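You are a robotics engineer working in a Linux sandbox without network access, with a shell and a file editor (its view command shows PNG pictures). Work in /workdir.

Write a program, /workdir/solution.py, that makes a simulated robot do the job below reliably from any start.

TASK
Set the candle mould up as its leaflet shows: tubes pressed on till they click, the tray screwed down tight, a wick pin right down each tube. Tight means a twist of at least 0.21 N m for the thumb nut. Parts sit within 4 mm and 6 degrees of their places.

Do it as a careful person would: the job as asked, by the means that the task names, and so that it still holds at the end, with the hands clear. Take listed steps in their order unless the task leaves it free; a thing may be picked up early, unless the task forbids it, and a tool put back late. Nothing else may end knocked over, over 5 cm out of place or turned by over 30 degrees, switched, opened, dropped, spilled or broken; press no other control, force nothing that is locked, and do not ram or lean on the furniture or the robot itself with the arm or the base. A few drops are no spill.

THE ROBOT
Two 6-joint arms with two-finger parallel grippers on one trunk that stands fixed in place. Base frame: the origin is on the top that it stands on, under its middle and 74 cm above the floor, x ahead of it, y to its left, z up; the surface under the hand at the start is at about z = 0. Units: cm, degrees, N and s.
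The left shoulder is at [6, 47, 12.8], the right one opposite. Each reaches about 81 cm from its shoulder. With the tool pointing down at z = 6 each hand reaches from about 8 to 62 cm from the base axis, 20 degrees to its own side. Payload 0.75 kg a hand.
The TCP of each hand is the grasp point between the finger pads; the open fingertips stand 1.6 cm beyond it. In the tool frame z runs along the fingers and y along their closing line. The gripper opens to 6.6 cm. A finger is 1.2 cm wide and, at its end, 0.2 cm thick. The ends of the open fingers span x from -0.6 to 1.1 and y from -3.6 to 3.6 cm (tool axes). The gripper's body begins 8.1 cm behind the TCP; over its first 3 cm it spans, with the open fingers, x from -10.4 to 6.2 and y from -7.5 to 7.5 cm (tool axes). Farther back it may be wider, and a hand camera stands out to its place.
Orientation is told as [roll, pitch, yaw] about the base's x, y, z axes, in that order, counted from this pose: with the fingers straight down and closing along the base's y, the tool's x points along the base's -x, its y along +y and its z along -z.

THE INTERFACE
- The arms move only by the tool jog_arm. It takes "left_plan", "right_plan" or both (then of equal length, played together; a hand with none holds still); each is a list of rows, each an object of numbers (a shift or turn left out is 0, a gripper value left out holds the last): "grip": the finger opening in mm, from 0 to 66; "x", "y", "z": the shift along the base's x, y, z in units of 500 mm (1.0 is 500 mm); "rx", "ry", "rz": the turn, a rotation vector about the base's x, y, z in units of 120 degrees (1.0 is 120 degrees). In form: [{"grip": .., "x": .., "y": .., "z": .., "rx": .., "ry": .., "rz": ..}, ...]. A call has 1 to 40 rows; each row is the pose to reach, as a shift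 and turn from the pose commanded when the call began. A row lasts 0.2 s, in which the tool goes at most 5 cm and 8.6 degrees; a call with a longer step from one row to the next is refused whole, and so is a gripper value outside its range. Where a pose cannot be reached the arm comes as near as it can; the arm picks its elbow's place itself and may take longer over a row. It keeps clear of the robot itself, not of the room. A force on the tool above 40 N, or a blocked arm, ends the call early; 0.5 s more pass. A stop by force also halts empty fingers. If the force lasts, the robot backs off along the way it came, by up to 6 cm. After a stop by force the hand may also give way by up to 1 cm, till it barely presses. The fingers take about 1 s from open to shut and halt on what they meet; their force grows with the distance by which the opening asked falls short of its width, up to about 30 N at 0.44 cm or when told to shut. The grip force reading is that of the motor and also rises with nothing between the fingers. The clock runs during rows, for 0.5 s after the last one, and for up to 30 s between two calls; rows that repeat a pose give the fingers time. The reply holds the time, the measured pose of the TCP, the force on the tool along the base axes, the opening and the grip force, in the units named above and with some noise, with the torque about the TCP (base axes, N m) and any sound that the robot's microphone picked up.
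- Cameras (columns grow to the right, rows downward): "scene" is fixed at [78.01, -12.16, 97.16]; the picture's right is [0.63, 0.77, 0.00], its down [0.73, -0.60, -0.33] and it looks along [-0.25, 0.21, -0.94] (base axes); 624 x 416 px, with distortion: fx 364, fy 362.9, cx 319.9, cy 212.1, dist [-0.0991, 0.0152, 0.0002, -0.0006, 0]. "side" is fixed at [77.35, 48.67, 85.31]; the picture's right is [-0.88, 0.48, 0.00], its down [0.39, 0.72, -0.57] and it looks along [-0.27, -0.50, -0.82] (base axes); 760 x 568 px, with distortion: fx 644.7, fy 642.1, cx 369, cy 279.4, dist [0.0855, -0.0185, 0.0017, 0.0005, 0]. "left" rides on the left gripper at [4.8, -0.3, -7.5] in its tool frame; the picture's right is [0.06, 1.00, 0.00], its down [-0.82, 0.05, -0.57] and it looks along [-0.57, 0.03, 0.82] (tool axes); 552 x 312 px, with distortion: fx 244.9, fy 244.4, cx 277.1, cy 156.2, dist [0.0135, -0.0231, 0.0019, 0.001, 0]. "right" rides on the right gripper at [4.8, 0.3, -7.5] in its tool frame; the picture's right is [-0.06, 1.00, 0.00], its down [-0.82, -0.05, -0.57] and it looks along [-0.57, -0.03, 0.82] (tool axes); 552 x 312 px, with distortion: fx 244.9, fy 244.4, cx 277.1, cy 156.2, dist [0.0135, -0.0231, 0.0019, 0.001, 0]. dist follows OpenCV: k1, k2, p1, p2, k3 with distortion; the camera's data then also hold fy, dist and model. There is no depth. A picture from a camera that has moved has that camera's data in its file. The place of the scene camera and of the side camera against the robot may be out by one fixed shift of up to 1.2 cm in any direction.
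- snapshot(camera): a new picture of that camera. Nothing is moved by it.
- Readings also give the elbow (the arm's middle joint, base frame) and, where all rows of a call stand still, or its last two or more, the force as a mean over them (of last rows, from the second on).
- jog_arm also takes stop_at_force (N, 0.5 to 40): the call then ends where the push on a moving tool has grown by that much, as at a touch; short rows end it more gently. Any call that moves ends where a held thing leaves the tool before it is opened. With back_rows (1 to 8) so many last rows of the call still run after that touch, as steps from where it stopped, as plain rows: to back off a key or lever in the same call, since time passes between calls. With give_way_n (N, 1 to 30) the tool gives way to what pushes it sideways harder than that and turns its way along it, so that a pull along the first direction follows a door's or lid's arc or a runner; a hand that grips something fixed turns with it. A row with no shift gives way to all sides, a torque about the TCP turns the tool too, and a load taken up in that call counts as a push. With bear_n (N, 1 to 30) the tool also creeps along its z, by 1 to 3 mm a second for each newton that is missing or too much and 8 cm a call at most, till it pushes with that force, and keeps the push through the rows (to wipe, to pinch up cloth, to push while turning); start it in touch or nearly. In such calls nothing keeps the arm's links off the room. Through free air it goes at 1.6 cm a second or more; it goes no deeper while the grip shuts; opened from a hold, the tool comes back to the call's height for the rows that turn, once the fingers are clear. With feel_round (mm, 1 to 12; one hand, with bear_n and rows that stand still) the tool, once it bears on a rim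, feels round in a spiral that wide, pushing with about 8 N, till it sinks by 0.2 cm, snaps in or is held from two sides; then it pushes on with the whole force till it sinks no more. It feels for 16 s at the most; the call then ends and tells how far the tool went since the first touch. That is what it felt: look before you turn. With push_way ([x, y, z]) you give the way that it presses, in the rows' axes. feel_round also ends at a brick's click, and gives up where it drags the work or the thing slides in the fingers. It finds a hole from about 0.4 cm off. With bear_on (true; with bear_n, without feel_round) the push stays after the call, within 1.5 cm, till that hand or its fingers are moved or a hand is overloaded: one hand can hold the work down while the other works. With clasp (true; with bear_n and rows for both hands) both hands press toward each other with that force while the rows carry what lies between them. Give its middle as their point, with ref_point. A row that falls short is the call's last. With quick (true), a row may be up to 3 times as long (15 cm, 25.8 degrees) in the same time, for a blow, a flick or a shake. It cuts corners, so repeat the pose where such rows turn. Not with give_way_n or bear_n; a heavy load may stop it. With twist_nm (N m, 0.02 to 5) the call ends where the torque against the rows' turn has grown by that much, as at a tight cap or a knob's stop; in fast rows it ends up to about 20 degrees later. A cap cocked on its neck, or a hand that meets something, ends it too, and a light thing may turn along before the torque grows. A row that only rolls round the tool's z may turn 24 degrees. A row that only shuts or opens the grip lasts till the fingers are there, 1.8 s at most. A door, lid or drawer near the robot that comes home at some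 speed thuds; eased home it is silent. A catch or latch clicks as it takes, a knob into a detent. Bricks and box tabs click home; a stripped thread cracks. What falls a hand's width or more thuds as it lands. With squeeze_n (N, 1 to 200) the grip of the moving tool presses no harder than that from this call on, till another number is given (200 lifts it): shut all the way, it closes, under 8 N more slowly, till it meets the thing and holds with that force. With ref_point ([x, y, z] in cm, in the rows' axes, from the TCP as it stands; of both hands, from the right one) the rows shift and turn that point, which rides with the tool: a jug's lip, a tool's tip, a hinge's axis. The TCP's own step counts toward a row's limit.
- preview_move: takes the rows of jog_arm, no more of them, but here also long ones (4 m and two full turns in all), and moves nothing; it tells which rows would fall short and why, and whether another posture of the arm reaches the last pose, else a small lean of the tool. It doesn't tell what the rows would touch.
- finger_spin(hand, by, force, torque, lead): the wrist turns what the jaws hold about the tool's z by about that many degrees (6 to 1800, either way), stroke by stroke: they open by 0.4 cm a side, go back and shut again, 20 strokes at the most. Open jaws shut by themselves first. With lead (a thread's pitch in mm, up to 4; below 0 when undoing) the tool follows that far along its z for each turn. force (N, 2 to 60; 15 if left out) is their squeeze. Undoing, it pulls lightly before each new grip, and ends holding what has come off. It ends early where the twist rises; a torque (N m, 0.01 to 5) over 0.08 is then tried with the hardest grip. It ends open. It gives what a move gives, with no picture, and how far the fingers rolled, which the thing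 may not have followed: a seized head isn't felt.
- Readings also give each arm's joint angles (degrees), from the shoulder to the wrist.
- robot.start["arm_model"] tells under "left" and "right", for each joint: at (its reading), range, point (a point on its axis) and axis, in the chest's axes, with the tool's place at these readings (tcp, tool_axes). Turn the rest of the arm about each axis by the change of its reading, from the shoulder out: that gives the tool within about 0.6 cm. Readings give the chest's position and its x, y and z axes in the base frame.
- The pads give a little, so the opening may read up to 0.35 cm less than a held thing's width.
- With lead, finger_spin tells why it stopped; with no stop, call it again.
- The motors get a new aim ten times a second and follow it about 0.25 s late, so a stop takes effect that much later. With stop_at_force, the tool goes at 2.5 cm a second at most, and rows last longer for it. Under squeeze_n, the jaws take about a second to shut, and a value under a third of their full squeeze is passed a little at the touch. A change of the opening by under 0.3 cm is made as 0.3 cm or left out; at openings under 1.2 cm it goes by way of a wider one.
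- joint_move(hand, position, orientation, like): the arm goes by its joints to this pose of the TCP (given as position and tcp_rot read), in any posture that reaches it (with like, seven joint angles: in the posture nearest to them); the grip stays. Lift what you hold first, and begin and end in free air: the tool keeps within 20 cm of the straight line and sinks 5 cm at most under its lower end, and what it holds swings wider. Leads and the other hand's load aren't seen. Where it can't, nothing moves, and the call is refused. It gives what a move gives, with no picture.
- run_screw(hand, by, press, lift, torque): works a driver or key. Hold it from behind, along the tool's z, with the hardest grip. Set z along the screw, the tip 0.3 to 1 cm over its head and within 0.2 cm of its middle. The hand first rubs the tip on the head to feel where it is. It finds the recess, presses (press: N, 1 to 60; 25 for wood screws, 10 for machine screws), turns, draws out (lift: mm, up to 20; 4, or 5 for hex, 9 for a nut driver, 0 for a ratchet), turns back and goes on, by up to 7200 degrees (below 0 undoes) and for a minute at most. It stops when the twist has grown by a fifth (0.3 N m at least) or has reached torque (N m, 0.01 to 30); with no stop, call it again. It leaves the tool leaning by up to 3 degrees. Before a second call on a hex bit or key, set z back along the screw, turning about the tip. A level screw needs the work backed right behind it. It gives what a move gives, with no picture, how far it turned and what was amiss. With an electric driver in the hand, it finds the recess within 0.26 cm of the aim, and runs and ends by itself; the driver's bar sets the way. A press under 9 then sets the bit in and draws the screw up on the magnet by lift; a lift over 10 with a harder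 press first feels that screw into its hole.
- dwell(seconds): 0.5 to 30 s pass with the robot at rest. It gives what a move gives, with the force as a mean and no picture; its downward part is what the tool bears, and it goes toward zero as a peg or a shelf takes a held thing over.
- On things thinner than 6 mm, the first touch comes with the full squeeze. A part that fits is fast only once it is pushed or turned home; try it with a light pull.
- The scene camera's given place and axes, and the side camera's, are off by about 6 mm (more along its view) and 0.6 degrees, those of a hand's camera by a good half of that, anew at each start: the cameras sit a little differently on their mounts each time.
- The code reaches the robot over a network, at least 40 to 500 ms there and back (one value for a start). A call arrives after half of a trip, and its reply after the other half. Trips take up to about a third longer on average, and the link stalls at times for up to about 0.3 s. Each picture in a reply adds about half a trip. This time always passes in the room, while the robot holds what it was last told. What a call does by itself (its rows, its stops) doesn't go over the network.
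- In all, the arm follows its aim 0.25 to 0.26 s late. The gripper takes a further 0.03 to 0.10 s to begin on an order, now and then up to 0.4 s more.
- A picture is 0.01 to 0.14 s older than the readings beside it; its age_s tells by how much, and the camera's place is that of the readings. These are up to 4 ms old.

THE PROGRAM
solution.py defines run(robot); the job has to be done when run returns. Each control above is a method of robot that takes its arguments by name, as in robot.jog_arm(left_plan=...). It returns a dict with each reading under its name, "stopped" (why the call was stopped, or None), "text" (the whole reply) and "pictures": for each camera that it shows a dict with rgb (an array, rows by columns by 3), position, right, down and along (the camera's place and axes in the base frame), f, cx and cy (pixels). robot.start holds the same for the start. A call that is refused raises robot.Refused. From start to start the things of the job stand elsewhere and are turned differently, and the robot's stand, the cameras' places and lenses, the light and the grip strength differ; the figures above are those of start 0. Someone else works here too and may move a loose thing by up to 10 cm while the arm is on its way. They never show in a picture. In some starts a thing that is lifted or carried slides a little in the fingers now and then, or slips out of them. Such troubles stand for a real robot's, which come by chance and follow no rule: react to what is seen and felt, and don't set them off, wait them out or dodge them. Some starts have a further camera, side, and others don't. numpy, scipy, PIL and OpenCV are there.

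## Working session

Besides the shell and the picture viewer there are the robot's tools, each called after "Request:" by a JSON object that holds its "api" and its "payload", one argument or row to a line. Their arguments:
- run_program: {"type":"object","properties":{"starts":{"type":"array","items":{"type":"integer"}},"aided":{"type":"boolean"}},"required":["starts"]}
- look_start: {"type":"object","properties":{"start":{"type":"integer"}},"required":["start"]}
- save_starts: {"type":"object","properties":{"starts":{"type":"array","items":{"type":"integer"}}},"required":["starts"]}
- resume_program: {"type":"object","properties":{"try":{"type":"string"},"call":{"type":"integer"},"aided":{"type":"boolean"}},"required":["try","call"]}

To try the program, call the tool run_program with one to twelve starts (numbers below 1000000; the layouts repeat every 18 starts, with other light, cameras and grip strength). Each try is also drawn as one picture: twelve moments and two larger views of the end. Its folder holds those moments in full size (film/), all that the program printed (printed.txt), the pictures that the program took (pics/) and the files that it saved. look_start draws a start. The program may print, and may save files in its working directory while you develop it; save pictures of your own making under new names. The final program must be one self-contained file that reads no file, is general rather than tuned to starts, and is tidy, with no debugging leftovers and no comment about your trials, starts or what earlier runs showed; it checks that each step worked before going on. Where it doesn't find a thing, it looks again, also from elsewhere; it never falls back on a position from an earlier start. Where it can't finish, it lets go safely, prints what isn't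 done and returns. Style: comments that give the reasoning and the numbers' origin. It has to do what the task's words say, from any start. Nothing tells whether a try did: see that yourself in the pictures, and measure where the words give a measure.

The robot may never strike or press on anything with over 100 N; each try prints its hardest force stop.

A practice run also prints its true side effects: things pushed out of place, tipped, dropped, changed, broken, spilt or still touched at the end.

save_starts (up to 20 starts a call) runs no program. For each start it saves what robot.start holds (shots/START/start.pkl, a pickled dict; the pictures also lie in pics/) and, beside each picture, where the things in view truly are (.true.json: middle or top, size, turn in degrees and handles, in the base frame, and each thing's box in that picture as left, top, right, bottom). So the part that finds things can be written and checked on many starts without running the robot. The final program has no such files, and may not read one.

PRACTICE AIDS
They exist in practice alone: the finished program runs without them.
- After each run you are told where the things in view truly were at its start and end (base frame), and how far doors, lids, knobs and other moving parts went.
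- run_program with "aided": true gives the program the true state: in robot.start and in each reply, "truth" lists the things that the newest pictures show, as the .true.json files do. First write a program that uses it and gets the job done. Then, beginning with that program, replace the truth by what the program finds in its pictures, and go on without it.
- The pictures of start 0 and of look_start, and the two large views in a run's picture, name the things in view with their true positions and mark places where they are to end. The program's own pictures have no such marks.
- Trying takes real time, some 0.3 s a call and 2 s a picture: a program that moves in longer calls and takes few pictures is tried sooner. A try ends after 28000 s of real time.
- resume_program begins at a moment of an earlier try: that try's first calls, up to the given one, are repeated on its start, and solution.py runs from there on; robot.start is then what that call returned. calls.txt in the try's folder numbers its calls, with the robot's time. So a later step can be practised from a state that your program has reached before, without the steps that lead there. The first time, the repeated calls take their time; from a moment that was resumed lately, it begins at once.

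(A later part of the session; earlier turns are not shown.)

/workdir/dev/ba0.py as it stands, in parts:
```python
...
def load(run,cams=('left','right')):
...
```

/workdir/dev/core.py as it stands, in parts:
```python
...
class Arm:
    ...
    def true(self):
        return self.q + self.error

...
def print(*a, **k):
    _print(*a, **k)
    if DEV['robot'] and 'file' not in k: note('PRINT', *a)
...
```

```bash
cd /workdir && cat src/e_find.py; cat dev/g.sh
```

```text
# ---------------------------------------------------------------------------------------------
# Finding things: every way of lying is tried at every place, in all pictures at once; the best
# guesses are then fitted, and one is believed only if the pictures have most of its edges.
# ---------------------------------------------------------------------------------------------
TABLE = (14, 78, -64, 64)  # x and y from, to: what the two arms can reach in front of them


def ground(rig, thing, places, margin=0.0):
    """The height of what a thing would rest on at these places; NaN under the leaflet."""
    height = np.zeros(len(places))
    for under in rig.things:
        if under.found and under is not thing and under.shape.boxes and not isinstance(under.parent, Arm):
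            x, y, z = apply(inverse(under.pose), places).T
            corner = under.shape.boxes[0][1]
            if under.name == "leaflet":  # its flap reaches 20 cm back
                height[(np.abs(x) < corner[0] + 1) & (0 < y) & (np.hypot(y, z) < 21)] = np.nan
            elif not thing.shape.boxes:
                over = (np.abs(x) < corner[0] - margin) & (np.abs(y) < corner[1] - margin)
                height = np.maximum(height, over * (under.place[2] + corner[2]))
    return height


def rest(rig, thing):
    """A loose thing touches the ground somewhere, which tells its distance better than its size."""
    points = apply(thing.pose, thing.shape.points)
    gaps = points[:, 2] - ground(rig, thing, points * (1, 1, 0), 0.3)
    gaps = np.where(gaps > -0.5, gaps, points[:, 2])  # beside a board, not in it
    if gaps.min() < 0.5 and not thing.shape.boxes and not thing.parent:
        rig.belief.learn(thing.shifts(points[gaps.argmin()])[2:], [-gaps.min()], [0.06])


def sweep(rig, views, thing, poses, region, step):
    """Scores and poses of the best places. Over a tile a thing's outline keeps its looks."""
    side, paint, guesses = 12 if len(views) > 1 else 20, thing.shape.paint, []
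    tile = grid(np.arange(0, side, step), np.arange(0, side, step), [0])
    xs, ys = (np.arange(a, b - 1, side) + side / 2 for a, b in (region[:2], region[2:]))
    for x, y in itertools.product(xs, ys):
        offsets = tile - tile.mean(0)
        offsets[:, 2] = ground(rig, thing, offsets + (x, y, 0))
        offsets = offsets[np.isfinite(offsets[:, 2])]
        scores = np.zeros((len(poses), len(offsets)))
        for view in views:
            middle = apply(poses[0], thing.middle) + (x, y, 0)
            depth, at = (middle - view.eye) @ view.pose[:3, 2], view.project(middle + offsets)
            if depth < 8 or not ((at > -20) & (at < view.size + 20)).all(1).any():
                continue
            moves = (at - view.project(middle)).astype(np.float32)[:, None]
            blur = min((1.2, 2.5, 5), key=lambda b: abs(b - 0.7 * step * view.focal[0] / depth))
            for score, m in zip(scores, poses):
                trace = Trace(view, thing, shifted(m, (x, y, 0)))
                if trace.weight > 3:
                    evenly = (np.arange(48) + 0.5) / 48 * trace.weight
                    pick = np.searchsorted(np.cumsum(trace.weights), evenly)
                    score += view.nearness(paint, blur, view.way(trace.normals[pick]),
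                                           trace.uv[pick].astype(np.float32) + moves).mean(1)
                    for sign, spots in zip((0.8, -0.8), trace.spots()):
                        at = view.project(spots[::len(spots) // 24 + 1]).astype(np.float32) + moves
                        score += sign * view.painted(paint, at).sum(1) / max(1, at.shape[1])
        for k in np.argsort(-scores, axis=None)[:100]:
            which, where = divmod(k, len(offsets))
            guesses.append((scores[which, where], shifted(poses[which], offsets[where] + (x, y, 0))))
    kept = []
    for score, m in sorted(guesses, key=lambda g: -g[0])[:600]:  # of near guesses, two unlike ones
        close = [other for _, other in kept if norm(other[:3, 3] - m[:3, 3]) < 0.7 * thing.radius + 0.8]
        if len(close) < 2 and all(apart(m, other) > (1.2, 0) or apart(m, other)[1] > 20 for other in close):
            kept.append((score, m))
    return [m for score, m in kept if score > 0.3 * kept[0][0]]


def backing(views, thing):
    """How well the views bear a thing out where it is thought to be, 0 to 1."""
    traces = [t for view in views for t in gather(view, [thing])[0]]
    weights = np.sqrt([t.weight for t in traces])
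    return weights @ [t.support() * (0.4 + 0.6 * t.colour()) for t in traces] / (weights.sum() + 1)


def clash(a, b):
    """Whether thing a lies deeper in b than the fits can err, or is b again. A tube may stand round a peg."""
    points = apply(inverse(b.pose) @ a.pose, np.vstack([a.shape.spots, a.middle]))
    return b.shape.distance(points).min() < -0.5 or a.name == b.name and norm(points[-1] - b.middle) < 1.7


def upside_down(thing):
    return thing.name == "nut" and bool(thing.pose[2, 2] < -0.5)


def ways_of_lying(thing):
    """Groups of poses over the origin, the doubt about such a guess, and the search's step."""
    def round_about(yaws, tilt=0, x=0.0, z=0.0):
        return [pose(rot_z(yaw)) @ pose(rot_y(tilt), (x, 0, z)) for yaw in yaws]

    if thing.name == "leaflet":  # it leans back, toward the robot
        return ([[m @ pose(rot_x(-LEAFLET_LEAN)) for m in round_about(range(54, 127, 3))]],
                doubt((5, 5, 0.01), (1.5, 0.01, 3)), 0.8)
    if thing.name == "tube":  # on its side or on end
        return ([round_about(range(0, 180, 6), 90, z=TUBE_RADIUS[thing.kind]),
                 round_about([0], z=TUBE_LENGTH / 2)], doubt((5, 5, 0.2), (3, 3, 5)), 0.5)
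    if thing.name == "nut":  # flat, either way up; leaning on a board's edge, or on its rim
        leans = ((15, 1.0), (42, 1.25), (90, 1.5), (155, 1.35))  # the tilt, and the middle's height
        return ([round_about([0], tilt, z=NUT_HEIGHT / 2) for tilt in (0, 180)]
                + [[m for tilt, z in leans for m in round_about(range(0, 360, 30), tilt, z=z)]],
                doubt((5, 5, 0.3), 8), 0.4)
    if thing.name == "pin":  # on its tip and its head, or still in its block
        return ([round_about(range(0, 360, 4), 87, -PIN_LENGTH / 2, 0.15), round_about([0])],
                doubt((5, 5, 0.2), (3, 3, 4)), 0.4)
    yaws = range(0, 360 if thing.name == "pin board" else 180, 6 if "board" in thing.name else 4)
    if thing.name == "foot" and thing.pose[:3, 3].any():  # its seats keep their ends
        yaws = np.arange(-88, 90, 4) + heading(thing.pose[:, 0])
    return [round_about(yaws)], doubt((5, 5, 0.005), (0.01, 0.01, 3)), 0.6


def find(rig, views, wanted, region, least):
    """Look for these things, which are of one name, and put down those that show."""
    for view in views:
        view.hiders = [(thing, None) for thing in rig.things if thing.found and thing.parent not in wanted]
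        gather(view, [])
    views = sorted(views, key=lambda view: view.eye[2] / view.focal[0])
    bare, saved, tried = [view.leftovers() for view in views], rig.belief.save(), []
    for view in views:  # what rides on a wanted thing goes wherever that is tried, and hides parts of it
        view.hiders = rig.hiders()
    cover = [rig.tray] * (rig.tray.parent in wanted)  # once it is on, more shows of it than of the foot
    up = rig.tray.state if cover else np.eye(4)

    def try_at(thing, m):
        thing.put(m, ways_of_lying(thing)[1])
        for view in views:
            fit(rig.belief, view, cover + [thing], least=0.35, within=0.4)
        rest(rig, thing)

    for thing in {thing.kind: thing for thing in wanted}.values():
        (groups, _, step), top = ways_of_lying(thing), (cover + [thing])[0]
        for poses in groups:
            guesses = sweep(rig, bare, top, [m @ up for m in poses], region, step)
            for m in guesses[:3 + len(wanted) * (len(poses) > 1)]:
                try_at(thing, m @ inverse(up))
                support = backing(views, top) * (1 - 0.15 * upside_down(thing))
                tried.append((support, thing.kind, thing.pose))
                rig.belief.restore(saved)
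                thing.found = False
    # A slim tube's outline fits the bright part of a stout one, but not the other way round.
    for support, kind, m in sorted(tried, key=lambda t: -t[0] * (1.2 if t[1] == "stout" else 1)):
        for thing in [t for t in wanted if t.kind == kind and not t.found and support > least][:1]:
            thing.put(m, ways_of_lying(thing)[1])
            thing.found = not any(clash(thing, other) or clash(other, thing) for other in rig.things
                                  if other.found and thing not in (other, other.parent))
            if thing.found:
                try_at(thing, m)
#!/bin/bash
# g.sh run from to [pattern]
awk -v a=${2:-0} -v b=${3:-99999} '$1>=a && $1<=b' /workdir/runs/$1/notes.txt | egrep "${4:-STEP|EXC|choose|heard|REL|PRINT|SITS|stopped|line_up|TIPS|LOAD|TRUTH|F twist|F nut|reach|find|inspect}" | sed 's/\[slim,stout,slim,stout,slim,stout\]//; s/\[@[^>]*\]\] ->/->/; s/  */ /g' | cut -c1-${W:-150}
```

```bash
cd /workdir && ls runs/046_start60/*.ck; W=200 dev/g.sh 046_start60 0 171 'STEP|choose|inspect|TRUTH|PRINT|find \[s' | tail -32; cat dev/world.py | head -60
```

```text
runs/046_start60/c0000.ck
runs/046_start60/c0028.ck
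runs/046_start60/c0075.ck
runs/046_start60/c0109.ck
runs/046_start60/c0156.ck
runs/046_start60/c0258.ck
runs/046_start60/c0330.ck
runs/046_start60/c0417.ck
runs/046_start60/c0507.ck
runs/046_start60/c0596.ck
runs/046_start60/c0686.ck
runs/046_start60/c0773.ck
 0 STEP the parts aren't found
 28 STEP not all tubes are on
 28 choose [] [@[-7.9 0. 6.4],@[-2.8 0. 6.4],@[2.8 0. 6.4],@[7.9 0. 6.4]] True -> None (0.0s)
 28 choose [] -> None (0.0s)
 34 find [ 35. 71. -42. -6.] -> ['[ 53.89 -21.06 2.37]/90', '[ 71.06 -15.27 2.11]/89', None, '[ 48.77 -28.63 5.74]/180', None, None] (21.9s)
 34 choose [@[-7.9 0. 6.4],@[-2.8 0. 6.4],@[2.8 0. 6.4],@[7.9 0. 6.4]] True -> Plan(7.2 right slim take 0.7 [ 52.16 -18.96 3.52]/25 give 5.3 [45.32 13.15 9.12]/65) goal @[7.9 0. 6.4] (20.1s)
 34 choose -> Plan(7.2 right slim take 0.7 [ 52.16 -18.96 3.52]/25 give 5.3 [45.32 13.15 9.12]/65) goal @[7.9 0. 6.4] (31.6s)
 37 inspect right slim -> slim (1.5s)
 75 STEP a tube hasn't clicked
 109 STEP not all tubes are on
 109 choose [slim] [@[-7.9 0. 6.4],@[-2.8 0. 6.4],@[2.8 0. 6.4]] True -> None (0.0s)
 109 choose [slim] -> None (0.0s)
 115 find [slim,stout,slim,stout] [ 35. 71. -42. -6.] -> [None, '[ 48.92 -28.69 5.72]/180', None, None] (6.4s)
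 115 choose -> Plan(3.3 right stout take 1.0 [ 48.79 -28.92 8.75]/55 give 1.0 [44.83 9.02 9.44]/55) goal @[2.8 0. 6.4] (3.3s)
 119 inspect right stout -> stout (1.4s)
 156 STEP not all tubes are on
 156 choose [slim,stout] [@[-7.9 0. 6.4],@[-2.8 0. 6.4]] True -> None (0.0s)
 156 choose [slim,stout] -> None (0.0s)
 162 find [slim,slim,stout] [ 35. 71. -42. -6.] -> [None, None, None] (5.8s)
 162 choose [@[-7.9 0. 6.4],@[-2.8 0. 6.4]] True -> Plan(18.2 right stout take 17.1 [ 70.75 -19.43 3.05]/52 give 0.1 [44.39 2.68 10.71]/45) goal @[-2.8 0. 6.4] (2.1s)
 162 choose -> Plan(18.2 right stout take 17.1 [ 70.75 -19.43 3.05]/52 give 0.1 [44.39 2.68 10.71]/45) goal @[-2.8 0. 6.4] (2.6s)
 165 inspect right stout -> None (1.1s)
 165 choose [slim,stout] [@[-7.9 0. 6.4],@[-2.8 0. 6.4]] True -> None (0.0s)
 165 choose [slim,stout] -> None (0.0s)
 165 choose [@[-7.9 0. 6.4],@[-2.8 0. 6.4]] True -> None (0.0s)
 165 choose -> None (0.0s)
 171 find [stout,slim,slim,stout] [ 53. 89. -33. 3.] -> ['[68.84 -9.15 2.06]/89', None, None, None] (7.0s)
 171 choose [@[-7.9 0. 6.4],@[-2.8 0. 6.4]] True -> None (2.7s)
 171 choose -> None (3.4s)
from core import *
from t9 import truth_of, R
def world(s, stage):
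    r=R(); r.start=pickle.load(open(f'/workdir/shots/{s}/start.pkl','rb')); j=Job(r); T=truth_of(s); d=doubt(.01,.01)
    pins=iter(j.pins); nuts=iter(j.nuts)
    if not any(t['name']=='wick pin board' for t in T):
        P=[t for t in T if t['name']=='wick pin']; c=np.mean([t['centre'] for t in P],0); y=P[0]['yaw']
        T=T+[dict(name='wick pin board',centre=c-rot_z(y)@(0,4.5,0),yaw=y)]
    for t in T:
        n=t['name']; c=np.array(t['centre'],float); flat=pose(rot_z(t['yaw']),(c[0],c[1],0))
        if 'foot' in n: j.foot.put(flat,d)
        elif 'tray' in n: j.tray.put(flat,d)
        elif n=='tube board': j.tube_board.put(flat,d)
        elif n=='wick pin board': j.pin_board.put(flat,d)
        elif 'leaflet' in n: j.leaflet.put((flat@pose(rot_z(180)) if flat[0,1]>0 else flat)@pose(rot_x(-LEAFLET_LEAN),(0,-9.87,0)),d)
        elif n=='wick pin': next(pins).put(pose(None,c-(0,0,PIN_LENGTH/2)),d,None)
        elif 'mould tube' in n and stage<0:
            [u for u in j.tubes if u.kind==n.split()[0] and not u.found][0].put(pose(rot_z(t['yaw'])@rot_x(t.get('tilt',0)),c),d)
    for t in T:
        if 'nut' in t['name']:
            c=np.array(t['centre'],float); o=apply(inverse(j.pin_board.pose),c); k=int(abs(o[1])-8>abs(o[0])-9); out=j.pin_board.pose[:3,k]*np.sign(o[k])
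            next(nuts).put(pose(rot_z(heading(out))@rot_y(t['tilt']),c),d)
    for k,(x,kind) in enumerate(SEATS if stage>=0 else ()):
        t=[t for t in j.tubes if t.kind==kind and not t.found][0]; t.put(j.seats[k].pose,d,j.foot)
    if stage>0: j.tray.put(j.foot.pose@pose(None,(0,0,TUBE_TOP)),d,j.foot)
    if stage>1:
        for n,st in zip(j.nuts,j.studs): n.put(shifted(st.pose,-.8*UP*(stage>2)),d,j.foot); st.thing=n
    j.view('scene',r.start['pictures']['scene'])
    for a in j.arms.values(): a.q=PARKED.copy()
    return j
def desc(p):
    if not p: return '   none   '
    return '%s %4.1f t%2.0f/%2.0f%s e%2.0f/%2.0f'%(p.arm.side[0],p.cost,angle_between(p.take.pose[:3,2],-UP),angle_between(p.give.pose[:3,2],-UP),'^' if p.give.pose[2,0]>0 else 'v',p.arm.reach(p.take.pose)[2],p.arm.reach(p.give.pose)[2])
```

```bash
cd /workdir && ls runs/046_start60/o | awk -F_ '$1>=156 && $1<=172' | tr '\n' ' '; cat dev/show.py | head -20
```

```text
0157_scene.jpg 0158_side.jpg 0162_right.jpg 0165_right.jpg 0166_scene.jpg 0167_side.jpg 0171_right.jpg import cv2,numpy as np,sys,glob
def sheet(ims,cols,out,scale=1,labels=None):
    ims=[cv2.resize(i,None,fx=scale,fy=scale,interpolation=cv2.INTER_CUBIC if scale>=1 else cv2.INTER_AREA) for i in ims]
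    h=max(i.shape[0] for i in ims);w=max(i.shape[1] for i in ims)
    rows=(len(ims)+cols-1)//cols
    S=np.zeros((rows*h,cols*w,3),np.uint8)
    for k,i in enumerate(ims):
        y,x=k//cols*h,k%cols*w
        S[y:y+i.shape[0],x:x+i.shape[1]]=i
        if labels: cv2.putText(S,str(labels[k]),(x+4,y+16),0,0.5,(0,255,0),1)
    cv2.imwrite(out,S)
if __name__=='__main__':
    cols=int(sys.argv[1]);scale=float(sys.argv[2]);fs=sys.argv[3:]
    sheet([cv2.imread(f) for f in fs],cols,'/workdir/view/a.png',scale,[f.split('/')[-1][:-4] for f in fs])
```

```bash
cd /workdir && python3 dev/show.py 2 0.7 runs/046_start60/o/{0162_right,0165_right,0171_right,0157_scene}.jpg
```

```text
(no output)
```

View /workdir/view/a.png

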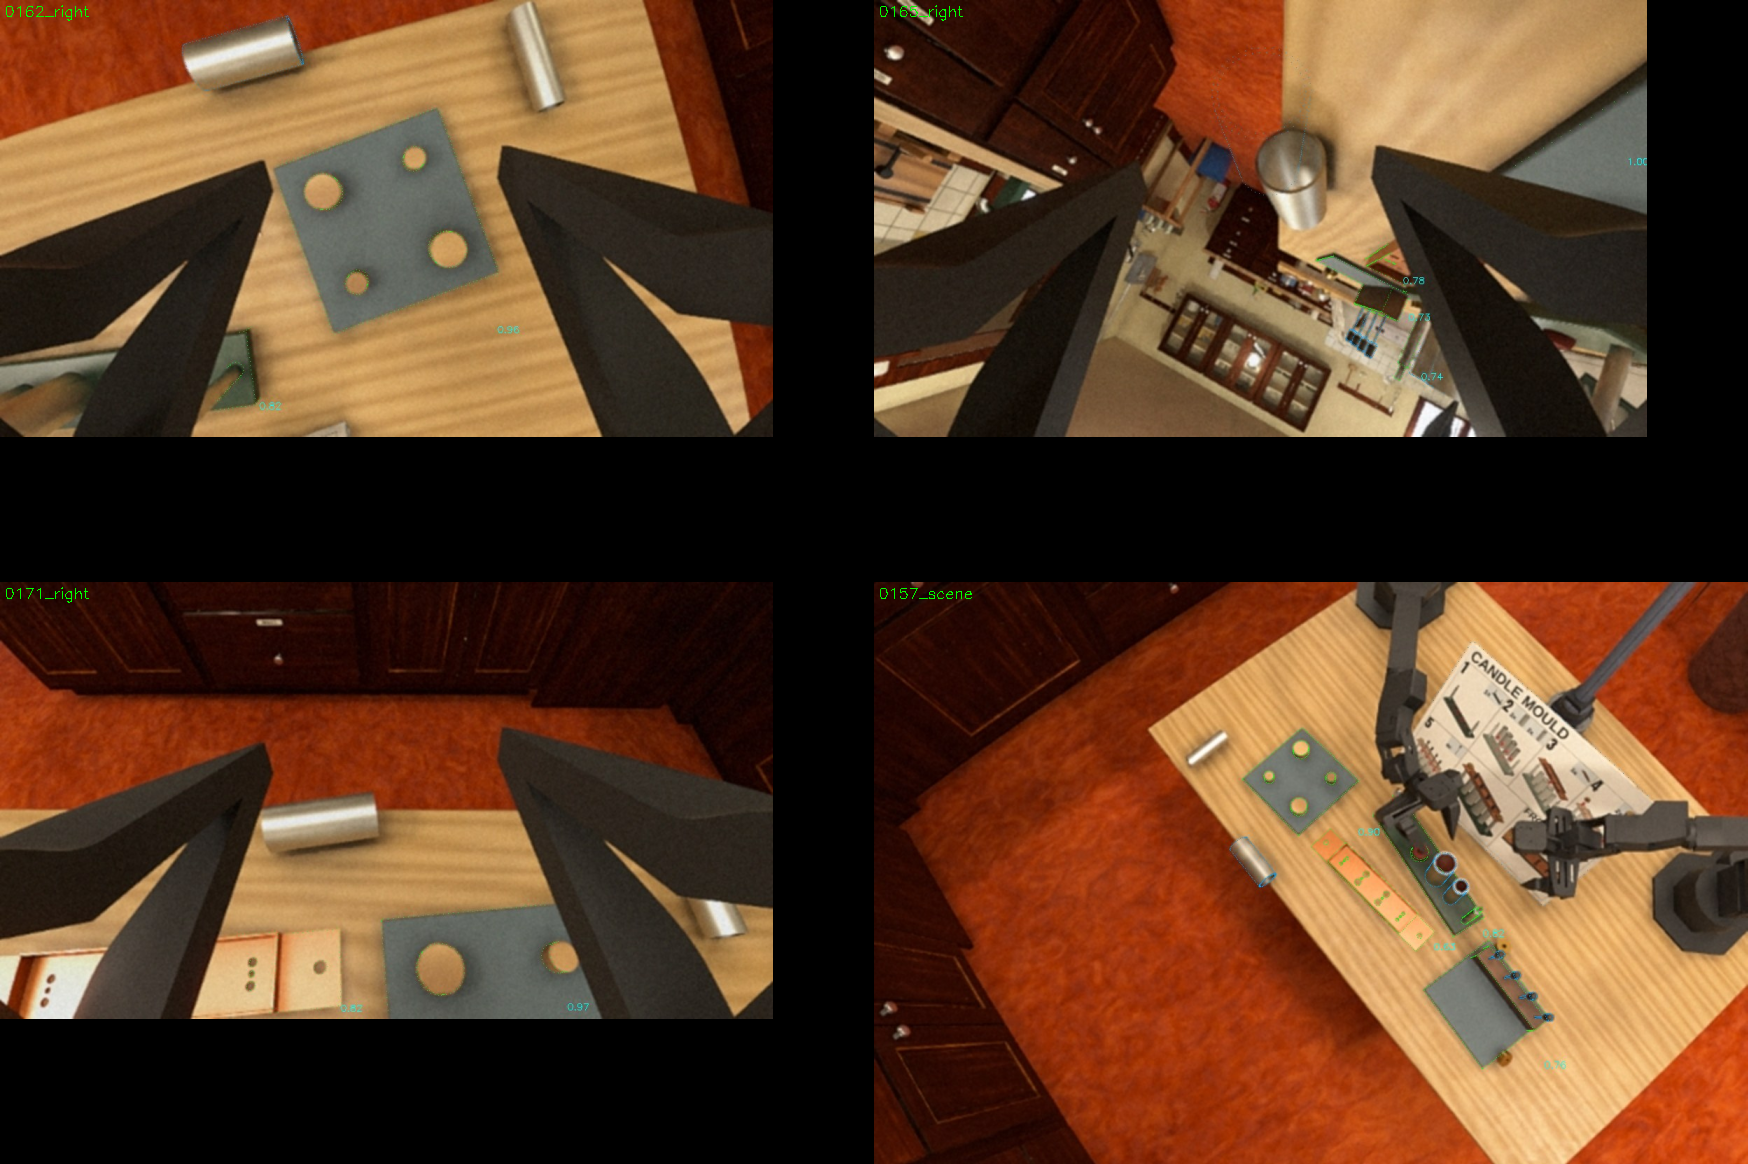

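```bash
cd /workdir && W=200 dev/g.sh 046_start60 172 330 'STEP|choose \[|inspect|TRUTH|PRINT|find \[s' | grep -v "None, None, None\] (" | head -30; python3 - <<'E'
import json,glob
for s in (6,60,24,42):
    for f in glob.glob(f'/workdir/shots/{s}/pics/*scene*.true.json'):
        T=json.load(open(f)); T=T if isinstance(T,list) else T.get('things',T)
        print(s,[(t['name'],t['centre'],t['yaw'],t.get('tilt')) for t in T if 'tube' in t['name']])
E
```

```text
 174 choose [@[-7.9 0. 6.4],@[-2.8 0. 6.4]] True -> None (2.7s)
 174 choose -> None (3.4s)
 177 choose [@[-7.9 0. 6.4],@[-2.8 0. 6.4]] True -> None (2.6s)
 177 choose -> None (3.3s)
 180 choose [@[-7.9 0. 6.4],@[-2.8 0. 6.4]] True -> None (4.7s)
 180 choose -> None (6.3s)
 183 choose [@[-7.9 0. 6.4],@[-2.8 0. 6.4]] True -> None (3.2s)
 183 choose -> None (4.4s)
 186 choose [@[-7.9 0. 6.4],@[-2.8 0. 6.4]] True -> None (2.8s)
 186 choose -> None (3.5s)
 189 choose [@[-7.9 0. 6.4],@[-2.8 0. 6.4]] True -> None (2.8s)
 189 choose -> None (3.5s)
 192 choose [@[-7.9 0. 6.4],@[-2.8 0. 6.4]] True -> None (2.7s)
 192 choose -> None (3.7s)
 195 choose [@[-7.9 0. 6.4],@[-2.8 0. 6.4]] True -> None (5.3s)
 195 choose -> None (6.5s)
 198 choose [@[-7.9 0. 6.4],@[-2.8 0. 6.4]] True -> None (2.2s)
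 198 choose -> None (2.9s)
 201 choose [@[-7.9 0. 6.4],@[-2.8 0. 6.4]] True -> None (2.8s)
 201 choose -> None (3.5s)
 204 choose [@[-7.9 0. 6.4],@[-2.8 0. 6.4]] True -> None (4.5s)
 204 choose -> None (5.2s)
 207 choose [@[-7.9 0. 6.4],@[-2.8 0. 6.4]] True -> None (3.2s)
 207 choose -> None (3.9s)
 210 choose [@[-7.9 0. 6.4],@[-2.8 0. 6.4]] True -> None (2.7s)
 210 choose -> None (3.4s)
 215 choose [@[-7.9 0. 6.4],@[-2.8 0. 6.4]] True -> None (5.5s)
 215 choose -> None (6.6s)
 218 choose [@[-7.9 0. 6.4],@[-2.8 0. 6.4]] True -> None (2.9s)
 218 choose -> None (3.7s)
6 [('slim mould tube', [64.2, -41.9, 1.4], 93.0, 90), ('stout mould tube', [71.4, -15.7, 2.1], -180.0, 90), ('stout mould tube', [49.1, -29.1, 5.7], 95.0, 0), ('slim mould tube', [54.2, -21.5, 2.3], -135.0, 90), ('tube board', [53.2, -24.2, 1.3], 95.0, 0)]
```

```bash
cd /workdir && W=200 dev/g.sh 046_start60 0 900 'find \[s' | cut -c1-130 | head -40; ls runs/046_start60/o | awk -F_ '$1>=172 && $1<=190' | tr '\n' ' '; grep -n "def undump" -A14 dev/core.py; grep -n "find%04d\|find%" -B8 -A6 dev/core.py | head -50
```

```text
 34 find [ 35. 71. -42. -6.] -> ['[ 53.89 -21.06 2.37]/90', '[ 71.06 -15.27 2.11]/89', None, '[ 48.77 -28.63 5.74]/180', None, Non
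 115 find [slim,stout,slim,stout] [ 35. 71. -42. -6.] -> [None, '[ 48.92 -28.69 5.72]/180', None, None] (6.4s)
 162 find [slim,slim,stout] [ 35. 71. -42. -6.] -> [None, None, None] (5.8s)
 171 find [stout,slim,slim,stout] [ 53. 89. -33. 3.] -> ['[68.84 -9.15 2.06]/89', None, None, None] (7.0s)
 174 find [slim,slim,stout] [ 35. 71. -33. 3.] -> [None, None, None] (5.6s)
 177 find [slim,slim,stout] [ 53. 89. -51. -15.] -> [None, None, None] (6.0s)
 180 find [slim,slim,stout] [ 53. 89. -15. 21.] -> [None, None, None] (10.7s)
 183 find [slim,slim,stout] [ 35. 71. -51. -15.] -> [None, None, None] (10.6s)
 186 find [slim,slim,stout] [ 35. 71. -15. 21.] -> [None, None, None] (9.8s)
 189 find [slim,slim,stout] [ 17. 53. -33. 3.] -> [None, None, None] (5.5s)
 192 find [slim,slim,stout] [ 53. 89. -69. -33.] -> [None, None, None] (6.4s)
 195 find [slim,slim,stout] [53. 89. 3. 39.] -> [None, None, None] (6.8s)
 198 find [slim,slim,stout] [ 17. 53. -51. -15.] -> [None, None, None] (7.8s)
 201 find [slim,slim,stout] [ 17. 53. -15. 21.] -> [None, None, None] (5.5s)
 204 find [slim,slim,stout] [ 35. 71. -69. -33.] -> [None, None, None] (6.0s)
 207 find [slim,slim,stout] [35. 71. 3. 39.] -> [None, None, None] (7.1s)
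 210 find [slim,slim,stout] [ 17. 53. -69. -33.] -> [None, None, None] (6.4s)
 215 find [slim,slim,stout] [17. 53. 3. 39.] -> [None, None, None] (5.8s)
 218 find [slim,slim,stout] [ -1. 35. -33. 3.] -> [None, None, None] (5.7s)
 222 find [slim,slim,stout] [53. 89. 21. 57.] -> [None, None, None] (6.8s)
 225 find [slim,slim,stout] [ -1. 35. -51. -15.] -> [None, None, None] (7.2s)
 231 find [slim,slim,stout] [ -1. 35. -15. 21.] -> [None, None, None] (5.3s)
 234 find [slim,slim,stout] [35. 71. 21. 57.] -> [None, None, None] (6.1s)
 237 find [slim,slim,stout] [ -1. 35. -69. -33.] -> [None, None, None] (6.1s)
 240 find [slim,slim,stout] [-1. 35. 3. 39.] -> [None, None, None] (5.1s)
 243 find [slim,slim,stout] [17. 53. 21. 57.] -> [None, None, None] (6.5s)
 246 find [slim,slim,stout] [53. 89. 39. 75.] -> [None, None, None] (6.8s)
 249 find [slim,slim,stout] [35. 71. 39. 75.] -> [None, None, None] (14.5s)
 252 find [slim,slim,stout] [-1. 35. 21. 57.] -> [None, None, None] (5.7s)
 255 find [slim,slim,stout] [17. 53. 39. 75.] -> [None, None, None] (5.7s)
 258 find [slim,slim,stout] [-1. 35. 39. 75.] -> [None, None, None] (5.5s)
 263 find [slim,slim,stout] [ 35. 71. -42. -6.] -> [None, None, None] (6.5s)
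 266 find [slim,slim,stout] [ 35. 71. -60. -24.] -> [None, None, None] (6.5s)
 269 find [slim,slim,stout] [ 17. 53. -42. -6.] -> [None, None, None] (5.9s)
 272 find [slim,slim,stout] [ 35. 71. -24. 12.] -> [None, None, None] (6.7s)
 275 find [stout,slim,slim,stout] [ 53. 89. -42. -6.] -> ['[68.92 -9.16 2.03]/90', None, None, None] (6.5s)
 278 find [slim,slim,stout] [ 17. 53. -60. -24.] -> [None, None, None] (6.9s)
 281 find [slim,slim,stout] [ 17. 53. -24. 12.] -> [None, None, None] (5.2s)
 284 find [slim,slim,stout] [ 53. 89. -60. -24.] -> [None, None, None] (6.5s)
 287 find [slim,slim,stout] [ 53. 89. -24. 12.] -> [None, None, None] (6.6s)
0174_right.jpg 0177_right.jpg 0180_left.jpg 0183_right.jpg 0186_left.jpg 0189_right.jpg 2537:def undump(file):
2538-    as_core(); job, extra, vs = pickle.load(open(file, 'rb'))
2539-    for v in vs: v.smooth = cv2.GaussianBlur(v.rgb.astype(np.float32), (0, 0), 0.7); v._gaps = {}
2540-    return job, extra
2541-def checkpoint(job, name):
2542-    r = job.robot; dump(job, '%s.ck' % name, r.count); note('CHECKPOINT', name, 'time %.0f real %.0f' % (r.time, time.time() - r.t0))
2543-
2544-def start_job(robot, ck=None):
2545-    if ck:
2546-        job, count = undump(ck); robot = Logged(robot, count); job.robot = robot
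2547-        for a in job.arms.values(): a.read(robot.start) if 'left_opening' in robot.start else 0
2548-    else: robot = Logged(robot); job = Job(robot)
2549-    robot.rig = job
2550-    return robot, job
2551-def rel(job, thing, target):
2478-    v = _look(self, name, *a, **k)
2479-    note('  look', name, ' '.join('%s %.2f' % (tag(t), s) for t, s in v.verdict.items() if s is not None))
2480-    if DEV['robot']:
2481-        os.makedirs('o', exist_ok=True); cv2.imwrite('o/%04d_%s.jpg' % (DEV['robot'].count, name), overlay(v, self.things, 2, v.verdict), [1, 88])
2482-    return v
2483-Bench.look = look
2484-_find = find
2485-def find(rig, views, wanted, region, least):
2486:    if DEV['robot'] and wanted and wanted[0].name in ('tube', 'nut', 'pin'): dump(rig, 'find%04d.pk' % DEV['robot'].count, (views, wanted, region, least), views)
2487-    t = time.time(); _find(rig, views, wanted, region, least)
2488-    note('  find', brief(wanted), np.round(region), '->', [brief(t.pose) if t.found else None for t in wanted], '(%.1fs)' % (time.time() - t))
2489-_stroke = Job.stroke
2490-def stroke(self, arm, poses, stops, idle=None):
2491-    r = _stroke(self, arm, poses, stops, idle); note('F twist' if idle else 'F idle', np.array(r)); return r
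2492-Job.stroke = stroke
```

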